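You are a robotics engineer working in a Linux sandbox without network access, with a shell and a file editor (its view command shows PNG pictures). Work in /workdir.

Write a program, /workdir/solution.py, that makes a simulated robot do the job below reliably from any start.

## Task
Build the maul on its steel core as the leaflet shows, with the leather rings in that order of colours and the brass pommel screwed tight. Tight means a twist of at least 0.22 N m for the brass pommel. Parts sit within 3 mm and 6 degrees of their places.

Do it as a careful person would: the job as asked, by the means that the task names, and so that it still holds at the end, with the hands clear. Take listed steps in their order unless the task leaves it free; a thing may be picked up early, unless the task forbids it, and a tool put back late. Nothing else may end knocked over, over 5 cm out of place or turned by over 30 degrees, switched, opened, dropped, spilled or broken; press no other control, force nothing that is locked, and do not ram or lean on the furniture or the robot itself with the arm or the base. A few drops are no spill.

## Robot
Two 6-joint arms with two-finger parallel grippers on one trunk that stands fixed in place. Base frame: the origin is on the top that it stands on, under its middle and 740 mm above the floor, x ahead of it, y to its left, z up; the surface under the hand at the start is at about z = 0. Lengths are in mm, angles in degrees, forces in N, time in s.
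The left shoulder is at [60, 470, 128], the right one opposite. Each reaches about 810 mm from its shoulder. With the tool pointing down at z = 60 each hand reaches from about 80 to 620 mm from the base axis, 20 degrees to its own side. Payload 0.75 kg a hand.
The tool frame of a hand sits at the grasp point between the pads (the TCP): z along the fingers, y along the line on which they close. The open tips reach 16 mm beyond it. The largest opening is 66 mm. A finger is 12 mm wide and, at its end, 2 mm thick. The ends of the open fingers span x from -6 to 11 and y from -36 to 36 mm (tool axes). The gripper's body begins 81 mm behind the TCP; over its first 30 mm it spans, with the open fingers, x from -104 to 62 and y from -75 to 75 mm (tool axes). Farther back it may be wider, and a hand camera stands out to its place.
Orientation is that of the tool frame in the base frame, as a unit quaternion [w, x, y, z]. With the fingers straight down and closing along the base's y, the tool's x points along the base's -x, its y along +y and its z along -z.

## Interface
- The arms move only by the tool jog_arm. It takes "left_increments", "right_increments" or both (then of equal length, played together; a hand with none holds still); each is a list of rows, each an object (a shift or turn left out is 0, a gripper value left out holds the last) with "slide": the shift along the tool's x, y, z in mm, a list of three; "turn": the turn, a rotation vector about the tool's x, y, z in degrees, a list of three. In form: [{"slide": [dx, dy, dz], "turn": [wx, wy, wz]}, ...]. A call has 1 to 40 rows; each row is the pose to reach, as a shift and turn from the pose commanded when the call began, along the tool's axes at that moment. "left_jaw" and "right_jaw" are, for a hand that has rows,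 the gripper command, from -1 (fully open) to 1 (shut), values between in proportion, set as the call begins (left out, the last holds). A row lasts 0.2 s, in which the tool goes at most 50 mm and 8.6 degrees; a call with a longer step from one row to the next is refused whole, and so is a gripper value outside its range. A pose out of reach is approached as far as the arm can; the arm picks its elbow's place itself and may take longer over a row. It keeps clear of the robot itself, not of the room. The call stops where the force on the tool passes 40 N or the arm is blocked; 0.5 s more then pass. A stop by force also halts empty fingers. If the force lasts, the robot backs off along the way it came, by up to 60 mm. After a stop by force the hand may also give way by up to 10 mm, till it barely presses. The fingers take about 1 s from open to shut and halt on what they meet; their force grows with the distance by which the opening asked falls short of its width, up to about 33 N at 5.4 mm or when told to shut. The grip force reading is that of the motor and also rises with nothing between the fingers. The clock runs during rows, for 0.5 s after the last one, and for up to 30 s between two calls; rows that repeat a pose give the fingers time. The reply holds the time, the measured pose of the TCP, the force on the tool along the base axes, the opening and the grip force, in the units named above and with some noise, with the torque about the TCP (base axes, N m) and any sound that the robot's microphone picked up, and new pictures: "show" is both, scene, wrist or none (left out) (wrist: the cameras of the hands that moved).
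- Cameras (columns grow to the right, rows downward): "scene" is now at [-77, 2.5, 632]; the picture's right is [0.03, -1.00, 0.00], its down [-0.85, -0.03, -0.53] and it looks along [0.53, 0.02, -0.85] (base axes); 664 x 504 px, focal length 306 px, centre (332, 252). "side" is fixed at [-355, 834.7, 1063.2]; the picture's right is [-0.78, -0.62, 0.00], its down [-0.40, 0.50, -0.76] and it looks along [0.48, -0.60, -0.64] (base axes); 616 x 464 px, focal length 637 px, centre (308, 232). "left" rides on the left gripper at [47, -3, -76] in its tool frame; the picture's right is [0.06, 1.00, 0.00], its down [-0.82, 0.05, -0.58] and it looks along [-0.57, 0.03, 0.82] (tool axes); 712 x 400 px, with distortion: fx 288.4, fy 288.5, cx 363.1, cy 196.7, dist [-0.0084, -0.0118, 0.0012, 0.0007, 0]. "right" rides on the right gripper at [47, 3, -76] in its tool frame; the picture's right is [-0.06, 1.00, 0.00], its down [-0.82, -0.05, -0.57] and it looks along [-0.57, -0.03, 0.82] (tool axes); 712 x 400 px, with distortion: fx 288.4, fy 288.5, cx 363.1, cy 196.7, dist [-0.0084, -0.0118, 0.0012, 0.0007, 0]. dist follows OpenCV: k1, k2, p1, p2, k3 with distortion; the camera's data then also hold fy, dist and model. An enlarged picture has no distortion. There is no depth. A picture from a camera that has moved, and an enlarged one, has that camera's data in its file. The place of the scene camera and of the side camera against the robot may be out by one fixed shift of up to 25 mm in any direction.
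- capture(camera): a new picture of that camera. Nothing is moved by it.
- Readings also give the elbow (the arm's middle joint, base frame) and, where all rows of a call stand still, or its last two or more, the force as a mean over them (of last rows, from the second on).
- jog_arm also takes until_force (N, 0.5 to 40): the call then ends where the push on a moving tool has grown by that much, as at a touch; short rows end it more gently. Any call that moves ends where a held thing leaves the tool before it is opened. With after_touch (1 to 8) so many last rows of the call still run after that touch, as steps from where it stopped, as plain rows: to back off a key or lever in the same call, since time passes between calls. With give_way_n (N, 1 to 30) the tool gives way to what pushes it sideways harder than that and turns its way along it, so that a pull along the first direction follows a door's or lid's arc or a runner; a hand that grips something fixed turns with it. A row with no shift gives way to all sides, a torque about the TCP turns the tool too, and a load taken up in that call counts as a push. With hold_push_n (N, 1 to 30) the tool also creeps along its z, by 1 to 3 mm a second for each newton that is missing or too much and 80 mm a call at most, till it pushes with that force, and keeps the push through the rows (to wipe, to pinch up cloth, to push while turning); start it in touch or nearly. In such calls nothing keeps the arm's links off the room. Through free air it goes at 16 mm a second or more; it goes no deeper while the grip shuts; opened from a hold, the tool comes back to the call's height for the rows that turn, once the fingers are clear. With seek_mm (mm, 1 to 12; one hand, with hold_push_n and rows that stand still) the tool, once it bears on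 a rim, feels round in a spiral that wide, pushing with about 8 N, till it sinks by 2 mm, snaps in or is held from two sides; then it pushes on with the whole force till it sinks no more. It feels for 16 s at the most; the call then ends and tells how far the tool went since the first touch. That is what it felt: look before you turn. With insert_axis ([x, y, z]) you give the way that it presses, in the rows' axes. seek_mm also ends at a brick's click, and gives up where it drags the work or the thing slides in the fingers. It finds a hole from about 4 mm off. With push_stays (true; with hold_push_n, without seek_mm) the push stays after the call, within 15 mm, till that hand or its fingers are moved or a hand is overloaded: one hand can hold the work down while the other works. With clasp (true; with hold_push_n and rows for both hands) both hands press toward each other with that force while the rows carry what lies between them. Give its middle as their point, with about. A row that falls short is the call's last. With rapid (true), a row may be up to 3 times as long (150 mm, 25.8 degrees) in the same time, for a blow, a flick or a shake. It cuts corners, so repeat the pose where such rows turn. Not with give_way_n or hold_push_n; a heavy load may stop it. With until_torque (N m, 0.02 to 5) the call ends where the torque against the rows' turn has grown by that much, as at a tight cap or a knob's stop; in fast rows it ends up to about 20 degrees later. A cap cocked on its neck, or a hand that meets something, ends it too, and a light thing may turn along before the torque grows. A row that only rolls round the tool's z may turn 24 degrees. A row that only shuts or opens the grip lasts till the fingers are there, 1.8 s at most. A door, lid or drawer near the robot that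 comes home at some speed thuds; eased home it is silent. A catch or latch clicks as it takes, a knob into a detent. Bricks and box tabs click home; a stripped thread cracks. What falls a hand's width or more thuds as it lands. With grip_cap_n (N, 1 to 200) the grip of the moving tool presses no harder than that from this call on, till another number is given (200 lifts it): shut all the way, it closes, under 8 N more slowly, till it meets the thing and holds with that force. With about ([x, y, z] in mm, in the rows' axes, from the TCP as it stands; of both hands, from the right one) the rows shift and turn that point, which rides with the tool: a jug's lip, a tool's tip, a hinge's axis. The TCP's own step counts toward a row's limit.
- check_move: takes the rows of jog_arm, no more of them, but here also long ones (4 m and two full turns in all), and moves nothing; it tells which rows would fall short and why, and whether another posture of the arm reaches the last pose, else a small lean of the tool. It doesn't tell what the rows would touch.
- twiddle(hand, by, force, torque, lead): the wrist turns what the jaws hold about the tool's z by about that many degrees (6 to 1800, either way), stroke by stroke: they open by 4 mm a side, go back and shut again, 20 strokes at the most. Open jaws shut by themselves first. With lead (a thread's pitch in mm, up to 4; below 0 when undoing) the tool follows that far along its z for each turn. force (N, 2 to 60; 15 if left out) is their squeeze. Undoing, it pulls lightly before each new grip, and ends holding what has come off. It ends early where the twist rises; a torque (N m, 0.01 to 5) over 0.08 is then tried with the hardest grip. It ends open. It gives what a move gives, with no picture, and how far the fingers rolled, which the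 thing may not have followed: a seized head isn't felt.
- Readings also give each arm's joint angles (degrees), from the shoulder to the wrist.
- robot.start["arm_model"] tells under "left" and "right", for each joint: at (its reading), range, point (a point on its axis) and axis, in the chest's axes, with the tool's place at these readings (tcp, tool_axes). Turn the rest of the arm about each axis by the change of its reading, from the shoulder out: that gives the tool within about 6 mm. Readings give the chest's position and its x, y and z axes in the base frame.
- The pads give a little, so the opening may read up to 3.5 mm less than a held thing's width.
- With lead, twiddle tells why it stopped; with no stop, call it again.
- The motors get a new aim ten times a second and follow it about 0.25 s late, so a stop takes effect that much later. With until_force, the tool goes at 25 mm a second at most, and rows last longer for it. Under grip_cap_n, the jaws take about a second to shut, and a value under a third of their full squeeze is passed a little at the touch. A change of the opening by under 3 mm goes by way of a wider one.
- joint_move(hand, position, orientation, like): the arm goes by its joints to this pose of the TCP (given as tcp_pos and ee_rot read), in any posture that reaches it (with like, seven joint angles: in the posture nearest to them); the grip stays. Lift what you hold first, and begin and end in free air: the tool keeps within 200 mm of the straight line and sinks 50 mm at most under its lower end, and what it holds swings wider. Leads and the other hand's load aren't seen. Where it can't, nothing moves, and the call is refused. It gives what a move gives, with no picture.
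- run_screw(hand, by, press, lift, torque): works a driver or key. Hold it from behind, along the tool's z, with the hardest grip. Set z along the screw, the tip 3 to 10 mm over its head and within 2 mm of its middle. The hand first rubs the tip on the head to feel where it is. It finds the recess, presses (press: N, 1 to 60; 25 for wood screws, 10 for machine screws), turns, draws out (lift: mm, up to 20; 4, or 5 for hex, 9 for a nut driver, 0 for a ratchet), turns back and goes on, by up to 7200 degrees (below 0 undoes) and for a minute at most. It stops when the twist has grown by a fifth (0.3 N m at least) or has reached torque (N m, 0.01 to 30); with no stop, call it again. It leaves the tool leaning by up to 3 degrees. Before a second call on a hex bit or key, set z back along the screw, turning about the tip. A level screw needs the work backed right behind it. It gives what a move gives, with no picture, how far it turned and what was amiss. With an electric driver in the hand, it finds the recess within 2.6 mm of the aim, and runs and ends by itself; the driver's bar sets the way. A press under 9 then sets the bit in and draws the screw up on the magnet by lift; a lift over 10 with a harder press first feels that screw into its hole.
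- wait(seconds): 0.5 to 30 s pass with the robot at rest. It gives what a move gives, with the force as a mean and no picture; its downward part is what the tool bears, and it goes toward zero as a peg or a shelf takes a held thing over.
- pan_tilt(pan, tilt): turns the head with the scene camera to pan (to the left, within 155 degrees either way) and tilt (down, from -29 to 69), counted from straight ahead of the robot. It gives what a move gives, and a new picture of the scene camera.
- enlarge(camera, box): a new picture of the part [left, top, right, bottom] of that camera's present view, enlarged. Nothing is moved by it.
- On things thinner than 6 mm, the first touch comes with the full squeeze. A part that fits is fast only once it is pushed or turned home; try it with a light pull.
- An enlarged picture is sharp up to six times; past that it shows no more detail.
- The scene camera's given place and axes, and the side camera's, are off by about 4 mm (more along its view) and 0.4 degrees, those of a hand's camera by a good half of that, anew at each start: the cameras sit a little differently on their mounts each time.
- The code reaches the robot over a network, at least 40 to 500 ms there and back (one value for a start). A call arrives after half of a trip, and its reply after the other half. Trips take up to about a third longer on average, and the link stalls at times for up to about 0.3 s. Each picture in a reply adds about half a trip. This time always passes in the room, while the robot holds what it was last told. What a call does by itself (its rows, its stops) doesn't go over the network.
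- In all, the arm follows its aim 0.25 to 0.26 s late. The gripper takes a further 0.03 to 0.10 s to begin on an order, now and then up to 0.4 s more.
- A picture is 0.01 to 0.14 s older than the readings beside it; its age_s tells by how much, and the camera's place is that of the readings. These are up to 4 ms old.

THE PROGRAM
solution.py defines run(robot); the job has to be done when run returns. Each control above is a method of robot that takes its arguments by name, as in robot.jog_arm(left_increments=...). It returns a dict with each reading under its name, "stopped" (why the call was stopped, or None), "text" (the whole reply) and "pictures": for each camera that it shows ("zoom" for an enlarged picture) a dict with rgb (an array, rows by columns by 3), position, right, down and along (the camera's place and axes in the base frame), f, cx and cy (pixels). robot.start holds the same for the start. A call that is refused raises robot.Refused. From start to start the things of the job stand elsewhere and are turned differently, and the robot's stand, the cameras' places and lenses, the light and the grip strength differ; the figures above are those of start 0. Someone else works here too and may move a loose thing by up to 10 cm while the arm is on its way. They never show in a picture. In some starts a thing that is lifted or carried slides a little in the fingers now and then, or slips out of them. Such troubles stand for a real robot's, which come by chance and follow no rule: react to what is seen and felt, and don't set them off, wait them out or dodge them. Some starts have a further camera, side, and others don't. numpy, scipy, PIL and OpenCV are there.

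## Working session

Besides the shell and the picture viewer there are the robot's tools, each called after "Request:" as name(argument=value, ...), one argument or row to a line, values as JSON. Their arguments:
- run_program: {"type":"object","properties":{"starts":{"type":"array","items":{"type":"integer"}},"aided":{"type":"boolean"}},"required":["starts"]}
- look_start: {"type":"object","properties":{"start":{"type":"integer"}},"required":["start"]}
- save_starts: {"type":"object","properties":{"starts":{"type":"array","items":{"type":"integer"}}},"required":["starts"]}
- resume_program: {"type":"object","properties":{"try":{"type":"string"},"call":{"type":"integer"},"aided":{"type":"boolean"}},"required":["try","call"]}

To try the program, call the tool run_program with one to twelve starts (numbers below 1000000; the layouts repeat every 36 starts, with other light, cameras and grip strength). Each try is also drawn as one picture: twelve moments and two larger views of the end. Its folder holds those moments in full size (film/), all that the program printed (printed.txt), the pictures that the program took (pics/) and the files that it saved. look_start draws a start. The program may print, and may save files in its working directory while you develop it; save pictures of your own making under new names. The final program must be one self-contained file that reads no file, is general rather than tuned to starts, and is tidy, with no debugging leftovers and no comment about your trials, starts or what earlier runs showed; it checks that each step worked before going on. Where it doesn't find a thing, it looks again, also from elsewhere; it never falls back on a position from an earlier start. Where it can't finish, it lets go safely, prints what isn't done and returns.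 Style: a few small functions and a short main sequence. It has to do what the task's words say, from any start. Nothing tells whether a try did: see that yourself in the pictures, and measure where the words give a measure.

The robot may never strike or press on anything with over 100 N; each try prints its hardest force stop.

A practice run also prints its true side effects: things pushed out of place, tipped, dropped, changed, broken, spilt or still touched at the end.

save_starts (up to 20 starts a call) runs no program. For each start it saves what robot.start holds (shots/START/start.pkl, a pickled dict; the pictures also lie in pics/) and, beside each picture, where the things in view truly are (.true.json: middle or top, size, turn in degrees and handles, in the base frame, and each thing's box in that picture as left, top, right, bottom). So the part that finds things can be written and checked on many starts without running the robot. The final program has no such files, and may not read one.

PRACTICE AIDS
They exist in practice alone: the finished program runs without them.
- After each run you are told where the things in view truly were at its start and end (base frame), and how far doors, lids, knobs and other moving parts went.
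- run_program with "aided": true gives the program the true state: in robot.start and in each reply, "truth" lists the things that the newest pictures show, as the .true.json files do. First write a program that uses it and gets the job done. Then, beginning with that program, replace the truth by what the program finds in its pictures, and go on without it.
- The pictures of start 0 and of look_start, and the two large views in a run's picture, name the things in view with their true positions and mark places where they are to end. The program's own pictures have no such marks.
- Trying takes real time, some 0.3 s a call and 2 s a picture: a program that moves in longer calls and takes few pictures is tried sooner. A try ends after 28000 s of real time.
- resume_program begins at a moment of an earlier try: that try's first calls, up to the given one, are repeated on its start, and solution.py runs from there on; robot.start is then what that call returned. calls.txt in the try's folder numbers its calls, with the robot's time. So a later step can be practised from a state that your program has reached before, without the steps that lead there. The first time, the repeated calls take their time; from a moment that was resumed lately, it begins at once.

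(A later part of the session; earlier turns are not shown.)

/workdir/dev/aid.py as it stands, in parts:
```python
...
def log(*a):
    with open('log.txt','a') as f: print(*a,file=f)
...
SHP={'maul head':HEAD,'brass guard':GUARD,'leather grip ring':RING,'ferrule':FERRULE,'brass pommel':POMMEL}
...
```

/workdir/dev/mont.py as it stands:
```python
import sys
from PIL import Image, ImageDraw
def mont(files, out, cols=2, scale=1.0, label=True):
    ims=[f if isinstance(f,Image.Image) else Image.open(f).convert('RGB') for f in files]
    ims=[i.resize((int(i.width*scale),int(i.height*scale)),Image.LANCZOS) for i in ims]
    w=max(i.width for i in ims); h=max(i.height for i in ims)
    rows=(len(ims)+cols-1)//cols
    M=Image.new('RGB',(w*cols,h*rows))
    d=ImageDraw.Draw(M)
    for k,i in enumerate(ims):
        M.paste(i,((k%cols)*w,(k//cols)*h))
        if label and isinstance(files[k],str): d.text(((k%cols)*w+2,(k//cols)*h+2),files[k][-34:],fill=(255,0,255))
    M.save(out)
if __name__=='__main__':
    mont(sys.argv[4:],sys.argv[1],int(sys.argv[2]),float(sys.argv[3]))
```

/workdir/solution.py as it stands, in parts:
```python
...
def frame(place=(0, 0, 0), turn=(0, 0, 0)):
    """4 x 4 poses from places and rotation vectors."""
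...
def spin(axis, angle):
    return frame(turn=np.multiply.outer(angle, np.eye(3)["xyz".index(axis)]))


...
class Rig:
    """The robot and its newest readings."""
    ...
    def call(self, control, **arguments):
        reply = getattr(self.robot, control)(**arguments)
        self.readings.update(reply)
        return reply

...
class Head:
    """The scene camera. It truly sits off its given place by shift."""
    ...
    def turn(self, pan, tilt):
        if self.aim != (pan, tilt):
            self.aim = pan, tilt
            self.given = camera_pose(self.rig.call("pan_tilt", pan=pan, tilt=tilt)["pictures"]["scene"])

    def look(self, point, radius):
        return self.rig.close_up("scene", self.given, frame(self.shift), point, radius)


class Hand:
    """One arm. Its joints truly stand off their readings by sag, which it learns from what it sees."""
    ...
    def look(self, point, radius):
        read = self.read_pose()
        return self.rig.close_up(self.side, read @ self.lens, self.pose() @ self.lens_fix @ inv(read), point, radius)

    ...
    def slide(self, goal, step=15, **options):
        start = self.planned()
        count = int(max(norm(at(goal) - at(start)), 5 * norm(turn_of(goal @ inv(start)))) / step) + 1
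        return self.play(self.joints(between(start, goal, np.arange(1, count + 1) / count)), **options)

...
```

Request:
run_program(
  starts=[0,4,5,7,9,12,15,17,18,19,44,46],
  aided=true,
)

```text
start 0: the program crashed; ended at 7 s after 6 calls; force stops 0; side effects: none; picture: runs/025_start0/film.png
truly, at the start (base frame, mm): maul head middle [140.0, -102.0, 26.0], turned -91.0 degrees; brass guard middle [321.0, -203.0, 19.0], turned 94.0 degrees; leather grip ring middle [157.0, -168.0, 9.0], turned -74.0 degrees; leather grip ring middle [333.0, 219.0, 21.0], turned -163.0 degrees; leather grip ring middle [435.0, -7.0, 14.0], turned 119.0 degrees; leather grip ring middle [226.0, 1.0, 21.0], turned -54.0 degrees; leather grip ring middle [351.0, -363.0, 9.0], turned 60.0 degrees; leather grip ring middle [201.0, 94.0, 21.0], turned -66.0 degrees; ferrule middle [459.0, -161.0, 5.0], turned -111.0 degrees; brass pommel middle [187.0, -248.0, 18.0], turned -77.0 degrees; polishing cloth middle [305.0, 433.0, 15.0], its own corners [[346.0, 379.0, 1.0], [384.0, 504.0, 1.0], [378.0, 505.0, 1.0], [206.0, 461.0, 1.0]], 36% lying open; leaflet middle [578.0, 307.0, 133.0], turned -86.0 degrees; polishing cloth middle [331.0, -549.0, 15.0], its own corners [[405.0, -544.0, 1.0], [331.0, -500.0, 8.0], [192.0, -494.0, 1.0], [358.0, -623.0, 1.0]], 32% lying open; maul core middle [310.0, -45.0, 122.0], turned -90.0 degrees; maul kit board middle [310.0, -45.0, 12.0], turned -90.0 degrees
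truly, at the end (base frame, mm): maul head middle [140.0, -102.0, 26.0], turned -91.0 degrees; brass guard middle [321.0, -203.0, 19.0], turned 94.0 degrees; leather grip ring middle [157.0, -168.0, 9.0], turned -74.0 degrees; leather grip ring middle [333.0, 219.0, 21.0], turned -163.0 degrees; leather grip ring middle [435.0, -7.0, 14.0], turned 119.0 degrees; leather grip ring middle [226.0, 1.0, 21.0], turned -54.0 degrees; leather grip ring middle [351.0, -363.0, 9.0], turned 60.0 degrees; leather grip ring middle [201.0, 94.0, 21.0], turned -66.0 degrees; ferrule middle [459.0, -161.0, 5.0], turned -111.0 degrees; brass pommel middle [187.0, -248.0, 18.0], turned -77.0 degrees; polishing cloth middle [331.0, -549.0, 15.0], its own corners [[405.0, -544.0, 1.0], [331.0, -500.0, 8.0], [192.0, -494.0, 1.0], [358.0, -623.0, 1.0]], 32% lying open; polishing cloth middle [305.0, 433.0, 15.0], its own corners [[346.0, 379.0, 1.0], [384.0, 504.0, 1.0], [378.0, 505.0, 1.0], [206.0, 461.0, 1.0]], 36% lying open; leaflet middle [578.0, 307.0, 133.0], turned -86.0 degrees; red t-shirt middle [50.0, -861.0, 28.0], its own corners (two of the hem, then the upper outer ends) [[-13.0, -843.0, 2.0], [16.0, -930.0, 2.0], [46.0, -957.0, 1.0], [6.0, -779.0, 1.0]], the middle of its top edge [150.0, -882.0, 2.0], 20% lying open
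Traceback (most recent call last):
  File "solution.py", line 770, in run
    c=np.array([t for t in T if t['name']=='maul core'][0]['centre']); c[2]=12
               ~~~~~~~~~~~~~~~~~~~~~~~~~~~~~~~~~~~~~~~~^^^
IndexError: list index out of range

start 4: the program crashed; ended at 9 s after 4 calls; force stops 0; side effects: none; picture: runs/025_start4/film.png
truly, at the start (base frame, mm): maul head middle [294.0, 285.0, 40.0], turned -163.0 degrees; brass guard middle [228.0, -125.0, 13.0], turned -74.0 degrees; leather grip ring middle [337.0, -218.0, 21.0], turned 144.0 degrees; leather grip ring middle [401.0, 18.0, 21.0], turned 131.0 degrees; leather grip ring middle [263.0, 71.0, 21.0], turned -20.0 degrees; leather grip ring middle [499.0, 207.0, 9.0], turned -165.0 degrees; leather grip ring middle [411.0, 104.0, 21.0], turned 18.0 degrees; leather grip ring middle [401.0, 248.0, 21.0], turned 70.0 degrees; ferrule middle [340.0, 76.0, 17.0], turned -127.0 degrees; brass pommel middle [295.0, -84.0, 23.0], turned -173.0 degrees; maul core middle [360.0, -45.0, 122.0], turned -90.0 degrees; maul kit board middle [360.0, -45.0, 12.0], turned -90.0 degrees; polishing cloth middle [355.0, 433.0, 15.0], its own corners [[396.0, 379.0, 1.0], [434.0, 504.0, 1.0], [428.0, 505.0, 1.0], [256.0, 461.0, 1.0]], 36% lying open; leaflet middle [639.0, 252.0, 133.0], turned -92.0 degrees
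truly, at the end (base frame, mm): maul head middle [294.0, 285.0, 40.0], turned -163.0 degrees; brass guard middle [228.0, -125.0, 13.0], turned -74.0 degrees; leather grip ring middle [337.0, -218.0, 21.0], turned 144.0 degrees; leather grip ring middle [401.0, 18.0, 21.0], turned 131.0 degrees; leather grip ring middle [263.0, 71.0, 21.0], turned -20.0 degrees; leather grip ring middle [499.0, 207.0, 9.0], turned -165.0 degrees; leather grip ring middle [411.0, 104.0, 21.0], turned 18.0 degrees; leather grip ring middle [401.0, 248.0, 21.0], turned 70.0 degrees; ferrule middle [340.0, 76.0, 17.0], turned -127.0 degrees; brass pommel middle [295.0, -84.0, 23.0], turned -173.0 degrees; polishing cloth middle [381.0, -549.0, 15.0], its own corners [[455.0, -544.0, 1.0], [381.0, -500.0, 8.0], [242.0, -494.0, 1.0], [408.0, -623.0, 1.0]], 32% lying open; polishing cloth middle [355.0, 433.0, 15.0], its own corners [[396.0, 379.0, 1.0], [434.0, 504.0, 1.0], [428.0, 505.0, 1.0], [256.0, 461.0, 1.0]], 36% lying open; red t-shirt middle [100.0, -861.0, 28.0], its own corners (two of the hem, then the upper outer ends) [[37.0, -843.0, 2.0], [66.0, -930.0, 2.0], [96.0, -957.0, 1.0], [56.0, -779.0, 1.0]], the middle of its top edge [200.0, -882.0, 2.0], 20% lying open
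Traceback (most recent call last):
  File "solution.py", line 767, in run
    l=[t for t in th.values() if t['name']=='leaflet'][0]
      ~~~~~~~~~~~~~~~~~~~~~~~~~~~~~~~~~~~~~~~~~~~~~~~~^^^
IndexError: list index out of range

start 5: the program crashed; ended at 9 s after 4 calls; force stops 0; side effects: none; picture: runs/025_start5/film.png
truly, at the start (base frame, mm): maul head middle [192.0, 41.0, 27.0], turned -97.0 degrees; brass guard middle [245.0, -336.0, 17.0], turned -58.0 degrees; leather grip ring middle [407.0, 31.0, 21.0], turned 24.0 degrees; leather grip ring middle [223.0, -186.0, 9.0], turned 53.0 degrees; leather grip ring middle [422.0, -151.0, 21.0], turned 178.0 degrees; leather grip ring middle [291.0, -140.0, 21.0], turned -167.0 degrees; leather grip ring middle [480.0, -249.0, 16.0], turned -140.0 degrees; leather grip ring middle [434.0, -90.0, 21.0], turned 46.0 degrees; ferrule middle [429.0, 261.0, 14.0], turned 31.0 degrees; brass pommel middle [366.0, -206.0, 23.0], turned -90.0 degrees; maul core middle [360.0, -45.0, 122.0], turned -90.0 degrees; maul kit board middle [360.0, -45.0, 12.0], turned -90.0 degrees; leaflet middle [595.0, 190.0, 133.0], turned -93.0 degrees; polishing cloth middle [355.0, 433.0, 15.0], its own corners [[396.0, 379.0, 1.0], [434.0, 504.0, 1.0], [428.0, 505.0, 1.0], [255.0, 462.0, 1.0]], 36% lying open
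truly, at the end (base frame, mm): maul head middle [192.0, 41.0, 27.0], turned -97.0 degrees; brass guard middle [245.0, -336.0, 17.0], turned -58.0 degrees; leather grip ring middle [407.0, 31.0, 21.0], turned 24.0 degrees; leather grip ring middle [223.0, -186.0, 9.0], turned 53.0 degrees; leather grip ring middle [422.0, -151.0, 21.0], turned 178.0 degrees; leather grip ring middle [291.0, -140.0, 21.0], turned -167.0 degrees; leather grip ring middle [480.0, -249.0, 16.0], turned -140.0 degrees; leather grip ring middle [434.0, -90.0, 21.0], turned 46.0 degrees; ferrule middle [429.0, 261.0, 14.0], turned 31.0 degrees; brass pommel middle [366.0, -206.0, 23.0], turned -90.0 degrees; polishing cloth middle [381.0, -549.0, 15.0], its own corners [[456.0, -544.0, 1.0], [381.0, -500.0, 8.0], [242.0, -494.0, 1.0], [408.0, -623.0, 1.0]], 32% lying open; polishing cloth middle [355.0, 433.0, 15.0], its own corners [[396.0, 379.0, 1.0], [434.0, 504.0, 1.0], [428.0, 505.0, 1.0], [255.0, 462.0, 1.0]], 36% lying open; red t-shirt middle [100.0, -861.0, 28.0], its own corners (two of the hem, then the upper outer ends) [[37.0, -843.0, 2.0], [66.0, -930.0, 2.0], [96.0, -957.0, 1.0], [56.0, -779.0, 1.0]], the middle of its top edge [200.0, -882.0, 2.0], 20% lying open
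Traceback (most recent call last):
  File "solution.py", line 767, in run
    l=[t for t in th.values() if t['name']=='leaflet'][0]
      ~~~~~~~~~~~~~~~~~~~~~~~~~~~~~~~~~~~~~~~~~~~~~~~~^^^
IndexError: list index out of range

start 7: the program crashed; ended at 8 s after 6 calls; force stops 0; side effects: none; picture: runs/025_start7/film.png
truly, at the start (base frame, mm): maul head middle [170.0, 77.0, 40.0], turned -175.0 degrees; brass guard middle [435.0, -187.0, 14.0], turned -77.0 degrees; leather grip ring middle [430.0, -14.0, 16.0], turned -22.0 degrees; leather grip ring middle [259.0, 162.0, 21.0], turned 66.0 degrees; leather grip ring middle [219.0, -293.0, 21.0], turned 40.0 degrees; leather grip ring middle [236.0, 227.0, 21.0], turned 119.0 degrees; leather grip ring middle [368.0, -277.0, 21.0], turned 71.0 degrees; leather grip ring middle [279.0, -71.0, 21.0], turned -107.0 degrees; ferrule middle [408.0, 71.0, 17.0], turned 111.0 degrees; brass pommel middle [416.0, -94.0, 23.0], turned -84.0 degrees; polishing cloth middle [304.0, 483.0, 15.0], its own corners [[346.0, 429.0, 1.0], [384.0, 554.0, 1.0], [378.0, 555.0, 1.0], [205.0, 511.0, 1.0]], 36% lying open; maul core middle [310.0, 5.0, 122.0], turned -90.0 degrees; leaflet middle [557.0, 293.0, 133.0], turned -91.0 degrees; maul kit board middle [310.0, 5.0, 12.0], turned -90.0 degrees; polishing cloth middle [331.0, -499.0, 15.0], its own corners [[406.0, -494.0, 1.0], [331.0, -450.0, 8.0], [192.0, -444.0, 1.0], [358.0, -573.0, 1.0]], 32% lying open
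truly, at the end (base frame, mm): maul head middle [170.0, 77.0, 40.0], turned -175.0 degrees; brass guard middle [435.0, -187.0, 14.0], turned -77.0 degrees; leather grip ring middle [430.0, -14.0, 16.0], turned -22.0 degrees; leather grip ring middle [259.0, 162.0, 21.0], turned 66.0 degrees; leather grip ring middle [219.0, -293.0, 21.0], turned 40.0 degrees; leather grip ring middle [236.0, 227.0, 21.0], turned 119.0 degrees; leather grip ring middle [368.0, -277.0, 21.0], turned 71.0 degrees; leather grip ring middle [279.0, -71.0, 21.0], turned -107.0 degrees; ferrule middle [408.0, 71.0, 17.0], turned 111.0 degrees; brass pommel middle [416.0, -94.0, 23.0], turned -84.0 degrees; polishing cloth middle [304.0, 483.0, 15.0], its own corners [[346.0, 429.0, 1.0], [384.0, 554.0, 1.0], [378.0, 555.0, 1.0], [205.0, 511.0, 1.0]], 36% lying open; polishing cloth middle [331.0, -499.0, 15.0], its own corners [[406.0, -494.0, 1.0], [331.0, -450.0, 8.0], [192.0, -444.0, 1.0], [358.0, -573.0, 1.0]], 32% lying open; leaflet middle [557.0, 293.0, 133.0], turned -91.0 degrees; red t-shirt middle [50.0, -811.0, 28.0], its own corners (two of the hem, then the upper outer ends) [[-13.0, -793.0, 2.0], [16.0, -880.0, 2.0], [46.0, -907.0, 1.0], [6.0, -729.0, 1.0]], the middle of its top edge [150.0, -832.0, 2.0], 20% lying open
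Traceback (most recent call last):
  File "solution.py", line 770, in run
    c=np.array([t for t in T if t['name']=='maul core'][0]['centre']); c[2]=12
               ~~~~~~~~~~~~~~~~~~~~~~~~~~~~~~~~~~~~~~~~^^^
IndexError: list index out of range

start 9: the program crashed; ended at 10 s after 6 calls; force stops 0; side effects: none; picture: runs/025_start9/film.png
truly, at the start (base frame, mm): maul head middle [164.0, 286.0, 35.0], turned -135.0 degrees; brass guard middle [298.0, -21.0, 19.0], turned 76.0 degrees; leather grip ring middle [313.0, -268.0, 16.0], turned 178.0 degrees; leather grip ring middle [431.0, 166.0, 15.0], turned -90.0 degrees; leather grip ring middle [361.0, -38.0, 21.0], turned 90.0 degrees; leather grip ring middle [381.0, -92.0, 21.0], turned -71.0 degrees; leather grip ring middle [167.0, -173.0, 9.0], turned 127.0 degrees; leather grip ring middle [317.0, 251.0, 21.0], turned 28.0 degrees; ferrule middle [201.0, 202.0, 17.0], turned -99.0 degrees; brass pommel middle [175.0, 125.0, 11.0], turned -61.0 degrees; maul core middle [310.0, 55.0, 122.0], turned -90.0 degrees; maul kit board middle [310.0, 55.0, 12.0], turned -90.0 degrees; leaflet middle [568.0, 324.0, 133.0], turned -94.0 degrees; polishing cloth middle [331.0, -449.0, 15.0], its own corners [[405.0, -444.0, 1.0], [331.0, -400.0, 8.0], [192.0, -394.0, 1.0], [358.0, -523.0, 1.0]], 32% lying open
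truly, at the end (base frame, mm): maul head middle [164.0, 286.0, 35.0], turned -135.0 degrees; brass guard middle [298.0, -21.0, 19.0], turned 76.0 degrees; leather grip ring middle [313.0, -268.0, 16.0], turned 178.0 degrees; leather grip ring middle [431.0, 166.0, 15.0], turned -90.0 degrees; leather grip ring middle [361.0, -38.0, 21.0], turned 90.0 degrees; leather grip ring middle [381.0, -92.0, 21.0], turned -71.0 degrees; leather grip ring middle [167.0, -173.0, 9.0], turned 127.0 degrees; leather grip ring middle [317.0, 251.0, 21.0], turned 28.0 degrees; ferrule middle [201.0, 202.0, 17.0], turned -99.0 degrees; brass pommel middle [175.0, 125.0, 11.0], turned -61.0 degrees; polishing cloth middle [305.0, 533.0, 15.0], its own corners [[346.0, 479.0, 1.0], [384.0, 604.0, 1.0], [378.0, 605.0, 1.0], [206.0, 561.0, 1.0]], 36% lying open; polishing cloth middle [331.0, -449.0, 15.0], its own corners [[405.0, -444.0, 1.0], [331.0, -400.0, 8.0], [192.0, -394.0, 1.0], [358.0, -523.0, 1.0]], 32% lying open; leaflet middle [568.0, 324.0, 133.0], turned -94.0 degrees
Traceback (most recent call last):
  File "solution.py", line 770, in run
    c=np.array([t for t in T if t['name']=='maul core'][0]['centre']); c[2]=12
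               ~~~~~~~~~~~~~~~~~~~~~~~~~~~~~~~~~~~~~~~~^^^
IndexError: list index out of range

start 12: the program crashed; ended at 10 s after 6 calls; force stops 0; side effects: none; picture: runs/025_start12/film.png
truly, at the start (base frame, mm): maul head middle [131.0, 169.0, 26.0], turned 98.0 degrees; brass guard middle [186.0, -187.0, 14.0], turned 18.0 degrees; leather grip ring middle [332.0, -233.0, 21.0], turned 80.0 degrees; leather grip ring middle [340.0, 124.0, 21.0], turned -20.0 degrees; leather grip ring middle [447.0, -74.0, 9.0], turned 60.0 degrees; leather grip ring middle [361.0, 381.0, 9.0], turned 87.0 degrees; leather grip ring middle [241.0, -97.0, 21.0], turned -153.0 degrees; leather grip ring middle [347.0, 279.0, 21.0], turned -112.0 degrees; ferrule middle [366.0, 211.0, 17.0], turned 135.0 degrees; brass pommel middle [318.0, -116.0, 23.0], turned 88.0 degrees; maul core middle [310.0, 55.0, 122.0], turned -90.0 degrees; maul kit board middle [310.0, 55.0, 12.0], turned -90.0 degrees; leaflet middle [584.0, 318.0, 133.0], turned -92.0 degrees; polishing cloth middle [331.0, -449.0, 15.0], its own corners [[406.0, -444.0, 1.0], [331.0, -400.0, 8.0], [192.0, -394.0, 1.0], [358.0, -523.0, 1.0]], 32% lying open
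truly, at the end (base frame, mm): maul head middle [131.0, 169.0, 26.0], turned 98.0 degrees; brass guard middle [186.0, -187.0, 14.0], turned 18.0 degrees; leather grip ring middle [332.0, -233.0, 21.0], turned 80.0 degrees; leather grip ring middle [340.0, 124.0, 21.0], turned -20.0 degrees; leather grip ring middle [447.0, -74.0, 9.0], turned 60.0 degrees; leather grip ring middle [361.0, 381.0, 9.0], turned 87.0 degrees; leather grip ring middle [241.0, -97.0, 21.0], turned -153.0 degrees; leather grip ring middle [347.0, 279.0, 21.0], turned -112.0 degrees; ferrule middle [366.0, 211.0, 17.0], turned 135.0 degrees; brass pommel middle [318.0, -116.0, 23.0], turned 88.0 degrees; polishing cloth middle [304.0, 533.0, 15.0], its own corners [[346.0, 479.0, 1.0], [384.0, 604.0, 1.0], [378.0, 605.0, 1.0], [205.0, 561.0, 1.0]], 36% lying open; polishing cloth middle [331.0, -449.0, 15.0], its own corners [[406.0, -444.0, 1.0], [331.0, -400.0, 8.0], [192.0, -394.0, 1.0], [358.0, -523.0, 1.0]], 32% lying open; red t-shirt middle [50.0, -761.0, 28.0], its own corners (two of the hem, then the upper outer ends) [[-13.0, -743.0, 2.0], [16.0, -830.0, 2.0], [46.0, -857.0, 1.0], [6.0, -679.0, 1.0]], the middle of its top edge [150.0, -782.0, 2.0], 20% lying open; leaflet middle [584.0, 318.0, 133.0], turned -92.0 degrees
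Traceback (most recent call last):
  File "solution.py", line 770, in run
    c=np.array([t for t in T if t['name']=='maul core'][0]['centre']); c[2]=12
               ~~~~~~~~~~~~~~~~~~~~~~~~~~~~~~~~~~~~~~~~^^^
IndexError: list index out of range

start 15: the program crashed; ended at 10 s after 4 calls; force stops 0; side effects: none; picture: runs/025_start15/film.png
truly, at the start (base frame, mm): maul head middle [183.0, 300.0, 26.0], turned 88.0 degrees; brass guard middle [370.0, -99.0, 19.0], turned -116.0 degrees; leather grip ring middle [438.0, -56.0, 21.0], turned 143.0 degrees; leather grip ring middle [313.0, -180.0, 21.0], turned -49.0 degrees; leather grip ring middle [261.0, -112.0, 21.0], turned 0.0 degrees; leather grip ring middle [315.0, 315.0, 16.0], turned -147.0 degrees; leather grip ring middle [452.0, -209.0, 21.0], turned 87.0 degrees; leather grip ring middle [469.0, 178.0, 21.0], turned 19.0 degrees; ferrule middle [299.0, 35.0, 17.0], turned -114.0 degrees; brass pommel middle [425.0, 12.0, 23.0], turned 130.0 degrees; maul core middle [360.0, 5.0, 122.0], turned -90.0 degrees; maul kit board middle [360.0, 5.0, 12.0], turned -90.0 degrees; leaflet middle [628.0, 257.0, 133.0], turned -88.0 degrees; polishing cloth middle [354.0, 483.0, 15.0], its own corners [[396.0, 429.0, 1.0], [434.0, 554.0, 1.0], [428.0, 555.0, 1.0], [255.0, 512.0, 1.0]], 36% lying open
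truly, at the end (base frame, mm): maul head middle [183.0, 300.0, 26.0], turned 88.0 degrees; brass guard middle [370.0, -99.0, 19.0], turned -116.0 degrees; leather grip ring middle [438.0, -56.0, 21.0], turned 143.0 degrees; leather grip ring middle [313.0, -180.0, 21.0], turned -49.0 degrees; leather grip ring middle [261.0, -112.0, 21.0], turned 0.0 degrees; leather grip ring middle [315.0, 315.0, 16.0], turned -147.0 degrees; leather grip ring middle [452.0, -209.0, 21.0], turned 87.0 degrees; leather grip ring middle [469.0, 178.0, 21.0], turned 19.0 degrees; ferrule middle [299.0, 35.0, 17.0], turned -114.0 degrees; brass pommel middle [425.0, 12.0, 23.0], turned 130.0 degrees; polishing cloth middle [354.0, 483.0, 15.0], its own corners [[396.0, 429.0, 1.0], [434.0, 554.0, 1.0], [428.0, 555.0, 1.0], [255.0, 512.0, 1.0]], 36% lying open; polishing cloth middle [381.0, -499.0, 15.0], its own corners [[456.0, -494.0, 1.0], [381.0, -450.0, 8.0], [242.0, -444.0, 1.0], [408.0, -573.0, 1.0]], 32% lying open; red t-shirt middle [100.0, -811.0, 28.0], its own corners (two of the hem, then the upper outer ends) [[37.0, -793.0, 2.0], [66.0, -880.0, 2.0], [96.0, -907.0, 1.0], [56.0, -729.0, 1.0]], the middle of its top edge [200.0, -832.0, 2.0], 20% lying open
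Traceback (most recent call last):
  File "solution.py", line 767, in run
    l=[t for t in th.values() if t['name']=='leaflet'][0]
      ~~~~~~~~~~~~~~~~~~~~~~~~~~~~~~~~~~~~~~~~~~~~~~~~^^^
IndexError: list index out of range

start 17: the program crashed; ended at 12 s after 6 calls; force stops 0; side effects: none; picture: runs/025_start17/film.png
truly, at the start (base frame, mm): maul head middle [469.0, 340.0, 40.0], turned 161.0 degrees; brass guard middle [189.0, -4.0, 15.0], turned 121.0 degrees; leather grip ring middle [432.0, -187.0, 15.0], turned -63.0 degrees; leather grip ring middle [393.0, 79.0, 21.0], turned -145.0 degrees; leather grip ring middle [211.0, -147.0, 21.0], turned 175.0 degrees; leather grip ring middle [309.0, 364.0, 16.0], turned 173.0 degrees; leather grip ring middle [292.0, 132.0, 21.0], turned 10.0 degrees; leather grip ring middle [182.0, 148.0, 9.0], turned 86.0 degrees; ferrule middle [218.0, 359.0, 15.0], turned 84.0 degrees; brass pommel middle [325.0, -34.0, 23.0], turned -179.0 degrees; maul core middle [310.0, 55.0, 122.0], turned -90.0 degrees; maul kit board middle [310.0, 55.0, 12.0], turned -90.0 degrees; leaflet middle [588.0, 382.0, 133.0], turned -88.0 degrees; polishing cloth middle [305.0, 533.0, 15.0], its own corners [[346.0, 479.0, 1.0], [384.0, 604.0, 1.0], [378.0, 605.0, 1.0], [206.0, 561.0, 1.0]], 36% lying open
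truly, at the end (base frame, mm): maul head middle [469.0, 340.0, 40.0], turned 161.0 degrees; brass guard middle [189.0, -4.0, 15.0], turned 121.0 degrees; leather grip ring middle [432.0, -187.0, 15.0], turned -63.0 degrees; leather grip ring middle [393.0, 79.0, 21.0], turned -145.0 degrees; leather grip ring middle [211.0, -147.0, 21.0], turned 175.0 degrees; leather grip ring middle [309.0, 364.0, 16.0], turned 173.0 degrees; leather grip ring middle [292.0, 132.0, 21.0], turned 10.0 degrees; leather grip ring middle [182.0, 148.0, 9.0], turned 86.0 degrees; ferrule middle [218.0, 359.0, 15.0], turned 84.0 degrees; brass pommel middle [325.0, -34.0, 23.0], turned -179.0 degrees; polishing cloth middle [305.0, 533.0, 15.0], its own corners [[346.0, 479.0, 1.0], [384.0, 604.0, 1.0], [378.0, 605.0, 1.0], [206.0, 561.0, 1.0]], 36% lying open; polishing cloth middle [331.0, -449.0, 15.0], its own corners [[405.0, -444.0, 1.0], [331.0, -400.0, 8.0], [192.0, -394.0, 1.0], [358.0, -523.0, 1.0]], 32% lying open; red t-shirt middle [50.0, -761.0, 28.0], its own corners (two of the hem, then the upper outer ends) [[-13.0, -743.0, 2.0], [16.0, -830.0, 2.0], [46.0, -857.0, 1.0], [6.0, -679.0, 1.0]], the middle of its top edge [150.0, -782.0, 2.0], 20% lying open; leaflet middle [588.0, 382.0, 133.0], turned -88.0 degrees
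Traceback (most recent call last):
  File "solution.py", line 770, in run
    c=np.array([t for t in T if t['name']=='maul core'][0]['centre']); c[2]=12
               ~~~~~~~~~~~~~~~~~~~~~~~~~~~~~~~~~~~~~~~~^^^
IndexError: list index out of range

start 18: the program crashed; ended at 10 s after 6 calls; force stops 0; side effects: none; picture: runs/025_start18/film.png
truly, at the start (base frame, mm): maul head middle [452.0, 17.0, 35.0], turned -21.0 degrees; brass guard middle [165.0, -196.0, 7.0], turned 135.0 degrees; leather grip ring middle [397.0, 165.0, 21.0], turned -95.0 degrees; leather grip ring middle [217.0, 121.0, 21.0], turned -51.0 degrees; leather grip ring middle [413.0, -194.0, 21.0], turned 51.0 degrees; leather grip ring middle [162.0, 160.0, 9.0], turned 3.0 degrees; leather grip ring middle [233.0, -280.0, 9.0], turned -22.0 degrees; leather grip ring middle [162.0, 44.0, 9.0], turned 134.0 degrees; ferrule middle [278.0, -51.0, 17.0], turned 0.0 degrees; brass pommel middle [434.0, -86.0, 17.0], turned 74.0 degrees; maul core middle [310.0, 55.0, 122.0], turned -90.0 degrees; maul kit board middle [310.0, 55.0, 12.0], turned -90.0 degrees; polishing cloth middle [331.0, -449.0, 15.0], its own corners [[405.0, -444.0, 1.0], [331.0, -400.0, 8.0], [192.0, -394.0, 1.0], [358.0, -523.0, 1.0]], 32% lying open; leaflet middle [559.0, 424.0, 133.0], turned -87.0 degrees
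truly, at the end (base frame, mm): maul head middle [452.0, 17.0, 35.0], turned -21.0 degrees; brass guard middle [165.0, -196.0, 7.0], turned 135.0 degrees; leather grip ring middle [397.0, 165.0, 21.0], turned -95.0 degrees; leather grip ring middle [217.0, 121.0, 21.0], turned -51.0 degrees; leather grip ring middle [413.0, -194.0, 21.0], turned 51.0 degrees; leather grip ring middle [162.0, 160.0, 9.0], turned 3.0 degrees; leather grip ring middle [233.0, -280.0, 9.0], turned -22.0 degrees; leather grip ring middle [162.0, 44.0, 9.0], turned 134.0 degrees; ferrule middle [278.0, -51.0, 17.0], turned 0.0 degrees; brass pommel middle [434.0, -86.0, 17.0], turned 74.0 degrees; polishing cloth middle [305.0, 533.0, 15.0], its own corners [[346.0, 479.0, 1.0], [384.0, 604.0, 1.0], [378.0, 605.0, 1.0], [206.0, 561.0, 1.0]], 36% lying open; polishing cloth middle [331.0, -449.0, 15.0], its own corners [[405.0, -444.0, 1.0], [331.0, -400.0, 8.0], [192.0, -394.0, 1.0], [358.0, -523.0, 1.0]], 32% lying open; leaflet middle [559.0, 424.0, 133.0], turned -87.0 degrees
Traceback (most recent call last):
  File "solution.py", line 770, in run
    c=np.array([t for t in T if t['name']=='maul core'][0]['centre']); c[2]=12
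               ~~~~~~~~~~~~~~~~~~~~~~~~~~~~~~~~~~~~~~~~^^^
IndexError: list index out of range

start 19: the program crashed; ended at 11 s after 6 calls; force stops 0; side effects: none; picture: runs/025_start19/film.png
truly, at the start (base frame, mm): maul head middle [303.0, 301.0, 26.0], turned 176.0 degrees; brass guard middle [430.0, -101.0, 15.0], turned 16.0 degrees; leather grip ring middle [412.0, 13.0, 21.0], turned -56.0 degrees; leather grip ring middle [401.0, 95.0, 21.0], turned -85.0 degrees; leather grip ring middle [336.0, -105.0, 21.0], turned 156.0 degrees; leather grip ring middle [163.0, -1.0, 9.0], turned -133.0 degrees; leather grip ring middle [334.0, -314.0, 21.0], turned 10.0 degrees; leather grip ring middle [444.0, 155.0, 9.0], turned -15.0 degrees; ferrule middle [349.0, 149.0, 17.0], turned -171.0 degrees; brass pommel middle [239.0, 23.0, 23.0], turned 29.0 degrees; maul core middle [310.0, -45.0, 122.0], turned -90.0 degrees; maul kit board middle [310.0, -45.0, 12.0], turned -90.0 degrees; leaflet middle [581.0, 262.0, 133.0], turned -89.0 degrees; polishing cloth middle [305.0, 433.0, 15.0], its own corners [[346.0, 379.0, 1.0], [384.0, 504.0, 1.0], [378.0, 505.0, 1.0], [205.0, 461.0, 1.0]], 36% lying open
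truly, at the end (base frame, mm): maul head middle [303.0, 301.0, 26.0], turned 176.0 degrees; brass guard middle [430.0, -101.0, 15.0], turned 16.0 degrees; leather grip ring middle [412.0, 13.0, 21.0], turned -56.0 degrees; leather grip ring middle [401.0, 95.0, 21.0], turned -85.0 degrees; leather grip ring middle [336.0, -105.0, 21.0], turned 156.0 degrees; leather grip ring middle [163.0, -1.0, 9.0], turned -133.0 degrees; leather grip ring middle [334.0, -314.0, 21.0], turned 10.0 degrees; leather grip ring middle [444.0, 155.0, 9.0], turned -15.0 degrees; ferrule middle [349.0, 149.0, 17.0], turned -171.0 degrees; brass pommel middle [239.0, 23.0, 23.0], turned 29.0 degrees; polishing cloth middle [331.0, -549.0, 15.0], its own corners [[406.0, -544.0, 1.0], [331.0, -500.0, 8.0], [192.0, -494.0, 1.0], [358.0, -623.0, 1.0]], 32% lying open; polishing cloth middle [305.0, 433.0, 15.0], its own corners [[346.0, 379.0, 1.0], [384.0, 504.0, 1.0], [378.0, 505.0, 1.0], [205.0, 461.0, 1.0]], 36% lying open; leaflet middle [581.0, 262.0, 133.0], turned -89.0 degrees
Traceback (most recent call last):
  File "solution.py", line 770, in run
    c=np.array([t for t in T if t['name']=='maul core'][0]['centre']); c[2]=12
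               ~~~~~~~~~~~~~~~~~~~~~~~~~~~~~~~~~~~~~~~~^^^
IndexError: list index out of range

start 44: the program crashed; ended at 11 s after 6 calls; force stops 0; side effects: none; picture: runs/025_start44/film.png
truly, at the start (base frame, mm): maul head middle [386.0, 263.0, 47.0], turned 47.0 degrees; brass guard middle [210.0, -72.0, 7.0], turned 105.0 degrees; leather grip ring middle [350.0, -78.0, 21.0], turned 119.0 degrees; leather grip ring middle [479.0, -81.0, 16.0], turned -36.0 degrees; leather grip ring middle [210.0, -185.0, 9.0], turned -116.0 degrees; leather grip ring middle [461.0, 199.0, 21.0], turned 76.0 degrees; leather grip ring middle [275.0, -77.0, 21.0], turned 50.0 degrees; leather grip ring middle [341.0, 180.0, 21.0], turned -168.0 degrees; ferrule middle [245.0, 110.0, 14.0], turned -119.0 degrees; brass pommel middle [359.0, -159.0, 23.0], turned 142.0 degrees; maul core middle [360.0, 5.0, 122.0], turned -90.0 degrees; maul kit board middle [360.0, 5.0, 12.0], turned -90.0 degrees; leaflet middle [597.0, 352.0, 133.0], turned -88.0 degrees; polishing cloth middle [355.0, 483.0, 15.0], its own corners [[396.0, 429.0, 1.0], [434.0, 554.0, 1.0], [428.0, 555.0, 1.0], [256.0, 511.0, 1.0]], 36% lying open
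truly, at the end (base frame, mm): maul head middle [386.0, 263.0, 47.0], turned 47.0 degrees; brass guard middle [210.0, -72.0, 7.0], turned 105.0 degrees; leather grip ring middle [350.0, -78.0, 21.0], turned 119.0 degrees; leather grip ring middle [479.0, -81.0, 16.0], turned -36.0 degrees; leather grip ring middle [210.0, -185.0, 9.0], turned -116.0 degrees; leather grip ring middle [461.0, 199.0, 21.0], turned 76.0 degrees; leather grip ring middle [275.0, -77.0, 21.0], turned 50.0 degrees; leather grip ring middle [341.0, 180.0, 21.0], turned -168.0 degrees; ferrule middle [245.0, 110.0, 14.0], turned -119.0 degrees; brass pommel middle [359.0, -159.0, 23.0], turned 142.0 degrees; polishing cloth middle [355.0, 483.0, 15.0], its own corners [[396.0, 429.0, 1.0], [434.0, 554.0, 1.0], [428.0, 555.0, 1.0], [256.0, 511.0, 1.0]], 36% lying open; polishing cloth middle [381.0, -499.0, 15.0], its own corners [[455.0, -494.0, 1.0], [381.0, -450.0, 8.0], [242.0, -444.0, 1.0], [408.0, -573.0, 1.0]], 32% lying open; red t-shirt middle [100.0, -811.0, 28.0], its own corners (two of the hem, then the upper outer ends) [[37.0, -793.0, 2.0], [66.0, -880.0, 2.0], [96.0, -907.0, 1.0], [56.0, -729.0, 1.0]], the middle of its top edge [200.0, -832.0, 2.0], 20% lying open; leaflet middle [597.0, 352.0, 133.0], turned -88.0 degrees
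Traceback (most recent call last):
  File "solution.py", line 770, in run
    c=np.array([t for t in T if t['name']=='maul core'][0]['centre']); c[2]=12
               ~~~~~~~~~~~~~~~~~~~~~~~~~~~~~~~~~~~~~~~~^^^
IndexError: list index out of range

start 46: the program crashed; ended at 10 s after 4 calls; force stops 0; side effects: none; picture: runs/025_start46/film.png
truly, at the start (base frame, mm): maul head middle [269.0, 42.0, 47.0], turned 46.0 degrees; brass guard middle [266.0, -285.0, 19.0], turned 18.0 degrees; leather grip ring middle [224.0, -174.0, 9.0], turned -92.0 degrees; leather grip ring middle [481.0, 210.0, 15.0], turned 72.0 degrees; leather grip ring middle [324.0, -356.0, 15.0], turned -110.0 degrees; leather grip ring middle [302.0, 264.0, 16.0], turned 32.0 degrees; leather grip ring middle [490.0, -193.0, 9.0], turned 41.0 degrees; leather grip ring middle [290.0, -147.0, 21.0], turned -168.0 degrees; ferrule middle [214.0, 208.0, 5.0], turned -20.0 degrees; brass pommel middle [368.0, -237.0, 23.0], turned -117.0 degrees; maul core middle [360.0, -45.0, 122.0], turned -90.0 degrees; maul kit board middle [360.0, -45.0, 12.0], turned -90.0 degrees; polishing cloth middle [381.0, -549.0, 15.0], its own corners [[455.0, -544.0, 1.0], [381.0, -500.0, 8.0], [242.0, -494.0, 1.0], [408.0, -623.0, 1.0]], 32% lying open; leaflet middle [628.0, 254.0, 133.0], turned -88.0 degrees
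truly, at the end (base frame, mm): maul head middle [269.0, 42.0, 47.0], turned 46.0 degrees; brass guard middle [266.0, -285.0, 19.0], turned 18.0 degrees; leather grip ring middle [224.0, -174.0, 9.0], turned -92.0 degrees; leather grip ring middle [481.0, 210.0, 15.0], turned 72.0 degrees; leather grip ring middle [324.0, -356.0, 15.0], turned -110.0 degrees; leather grip ring middle [302.0, 264.0, 16.0], turned 32.0 degrees; leather grip ring middle [490.0, -193.0, 9.0], turned 41.0 degrees; leather grip ring middle [290.0, -147.0, 21.0], turned -168.0 degrees; ferrule middle [214.0, 208.0, 5.0], turned -20.0 degrees; brass pommel middle [368.0, -237.0, 23.0], turned -117.0 degrees; polishing cloth middle [381.0, -549.0, 15.0], its own corners [[455.0, -544.0, 1.0], [381.0, -500.0, 8.0], [242.0, -494.0, 1.0], [408.0, -623.0, 1.0]], 32% lying open; polishing cloth middle [355.0, 433.0, 15.0], its own corners [[396.0, 379.0, 1.0], [434.0, 504.0, 1.0], [428.0, 505.0, 1.0], [256.0, 461.0, 1.0]], 36% lying open; red t-shirt middle [100.0, -861.0, 28.0], its own corners (two of the hem, then the upper outer ends) [[37.0, -843.0, 2.0], [66.0, -930.0, 2.0], [96.0, -957.0, 1.0], [56.0, -779.0, 1.0]], the middle of its top edge [200.0, -882.0, 2.0], 20% lying open
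Traceback (most recent call last):
  File "solution.py", line 767, in run
    l=[t for t in th.values() if t['name']=='leaflet'][0]
      ~~~~~~~~~~~~~~~~~~~~~~~~~~~~~~~~~~~~~~~~~~~~~~~~^^^
IndexError: list index out of range
```

```bash
cd /workdir && ls runs/025_start0/pics runs/025_start4/pics | grep -v json | tr '\n' ' '; cat runs/025_start0/calls.txt; python3 dev/mont.py tmp/m.png 4 .5 runs/025_start{0,7,17}/pics/00[1-9]*.png runs/025_start{4,5}/pics/00[1-9]*.png
```

```text
runs/025_start0/pics: 000_left.png 000_right.png 000_scene.png 000_side.png 003_scene.png 004_zoom.png 005_zoom.png 006_scene.png  runs/025_start4/pics: 000_left.png 000_right.png 000_scene.png 000_side.png 004_scene.png 005_zoom.png 1 1.7 s jog_arm
2 3.8 s jog_arm
3 5.2 s pan_tilt
4 5.5 s enlarge
5 5.8 s enlarge
6 7.3 s pan_tilt
```

View /workdir/tmp/m.png

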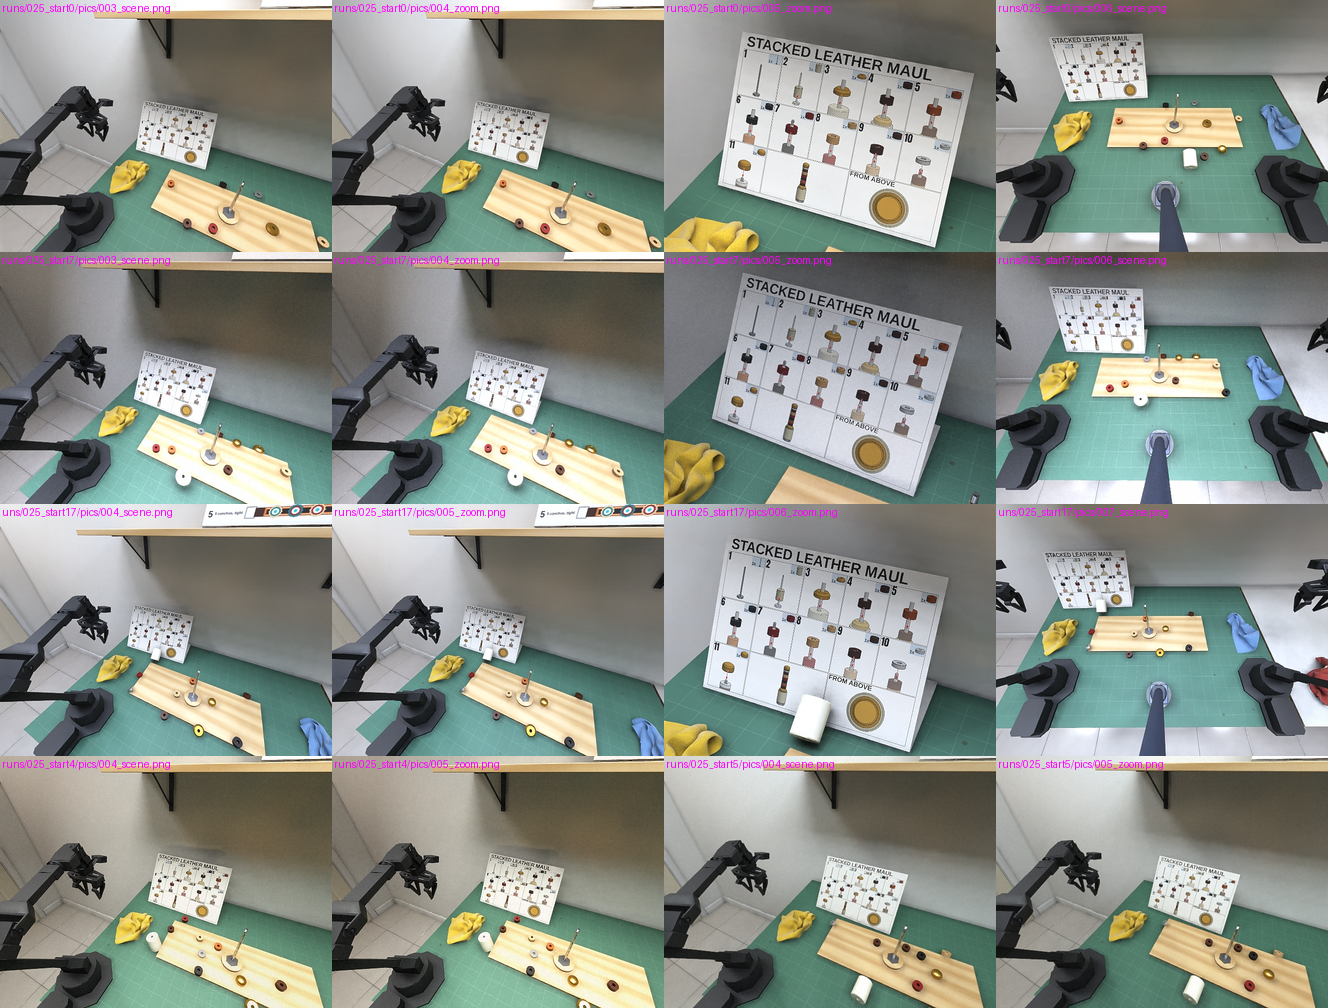

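```bash
cd /workdir && cat > dev/e7.py <<'EOF'
def run(robot):
    rig=Rig(robot); hands=[Hand(rig,s) for s in('left','right')]; head=Head(rig); V={}
    th={}
    def tr(k):
        log(k,len(rig.readings['truth']))
        for t in rig.readings['truth']: th[t['name'],tuple(np.round(t.get('centre',())))]=t
    def keep(k,v): V[k]=(v.rgb,v.pose,v.focal,v.centre); tr(k)
    tr('start')
    for h in hands: h.slide(frame((260,540*h.sign,250))@spin('y',180),30)
    head.turn(0,54); tr('turn'); rig.call('capture',camera='scene'); tr('cap')
    l=[t for t in th.values() if t['name']=='leaflet'][0]
    keep('leaflet',head.look(np.array(l['centre']),230))
    c=np.array([t for t in th.values() if t['name']=='maul core'][0]['centre']); c[2]=12
    keep('full',head.look(c,900)); keep('over',head.look(c,390))
    for s in(-1,1): keep(('half',s),head.look(c+(0,220*s,0),220))
    keep('pole',head.look(np.zeros(3),60))
    T=list(th.values())
    for i,t in enumerate(T):
        if t['name'] in SHP: keep(i,head.look(np.array(t['centre']),50))
    pickle.dump((V,T),open('views.pkl','wb'))
EOF
cat src/*.py dev/aid.py dev/e7.py > solution.py
```

```text
(no output)
```

Request:
run_program(
  starts=[17],
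  aided=true,
)

```text
start 17: the program ran to its end; ended at 19 s after 20 calls; force stops 0; side effects: none; picture: runs/026_start17/film.png
truly, at the start (base frame, mm): maul head middle [469.0, 340.0, 40.0], turned 161.0 degrees; brass guard middle [189.0, -4.0, 15.0], turned 121.0 degrees; leather grip ring middle [432.0, -187.0, 15.0], turned -63.0 degrees; leather grip ring middle [393.0, 79.0, 21.0], turned -145.0 degrees; leather grip ring middle [211.0, -147.0, 21.0], turned 175.0 degrees; leather grip ring middle [309.0, 364.0, 16.0], turned 173.0 degrees; leather grip ring middle [292.0, 132.0, 21.0], turned 10.0 degrees; leather grip ring middle [182.0, 148.0, 9.0], turned 86.0 degrees; ferrule middle [218.0, 359.0, 15.0], turned 84.0 degrees; brass pommel middle [325.0, -34.0, 23.0], turned -179.0 degrees; maul core middle [310.0, 55.0, 122.0], turned -90.0 degrees; maul kit board middle [310.0, 55.0, 12.0], turned -90.0 degrees; leaflet middle [588.0, 382.0, 133.0], turned -88.0 degrees; polishing cloth middle [305.0, 533.0, 15.0], its own corners [[346.0, 479.0, 1.0], [384.0, 604.0, 1.0], [378.0, 605.0, 1.0], [206.0, 561.0, 1.0]], 36% lying open
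truly, at the end (base frame, mm): maul head middle [469.0, 340.0, 40.0], turned 161.0 degrees; brass guard middle [189.0, -4.0, 15.0], turned 121.0 degrees; leather grip ring middle [432.0, -187.0, 15.0], turned -63.0 degrees; leather grip ring middle [393.0, 79.0, 21.0], turned -145.0 degrees; leather grip ring middle [211.0, -147.0, 21.0], turned 175.0 degrees; leather grip ring middle [309.0, 364.0, 16.0], turned 173.0 degrees; leather grip ring middle [292.0, 132.0, 21.0], turned 10.0 degrees; leather grip ring middle [182.0, 148.0, 9.0], turned 86.0 degrees; ferrule middle [218.0, 359.0, 15.0], turned 84.0 degrees; brass pommel middle [325.0, -34.0, 23.0], turned -179.0 degrees; polishing cloth middle [305.0, 533.0, 15.0], its own corners [[346.0, 479.0, 1.0], [384.0, 604.0, 1.0], [378.0, 605.0, 1.0], [206.0, 561.0, 1.0]], 36% lying open; polishing cloth middle [331.0, -449.0, 15.0], its own corners [[405.0, -444.0, 1.0], [331.0, -400.0, 8.0], [192.0, -394.0, 1.0], [358.0, -523.0, 1.0]], 32% lying open; red t-shirt middle [50.0, -761.0, 28.0], its own corners (two of the hem, then the upper outer ends) [[-13.0, -743.0, 2.0], [16.0, -830.0, 2.0], [46.0, -857.0, 1.0], [6.0, -679.0, 1.0]], the middle of its top edge [150.0, -782.0, 2.0], 20% lying open; leaflet middle [588.0, 382.0, 133.0], turned -88.0 degrees
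```

```bash
cd /workdir && cat runs/026_start17/log.txt | tr '\n' ';'; python3 dev/mont.py tmp/m.png 4 .55 runs/026_start17/pics/*zoom.png
```

```text
start 14;turn 14;cap 14;leaflet 14;full 14;over 14;('half', -1) 14;('half', 1) 14;pole 14;0 14;1 14;2 14;3 14;4 14;5 14;6 14;7 14;8 14;9 14;
```

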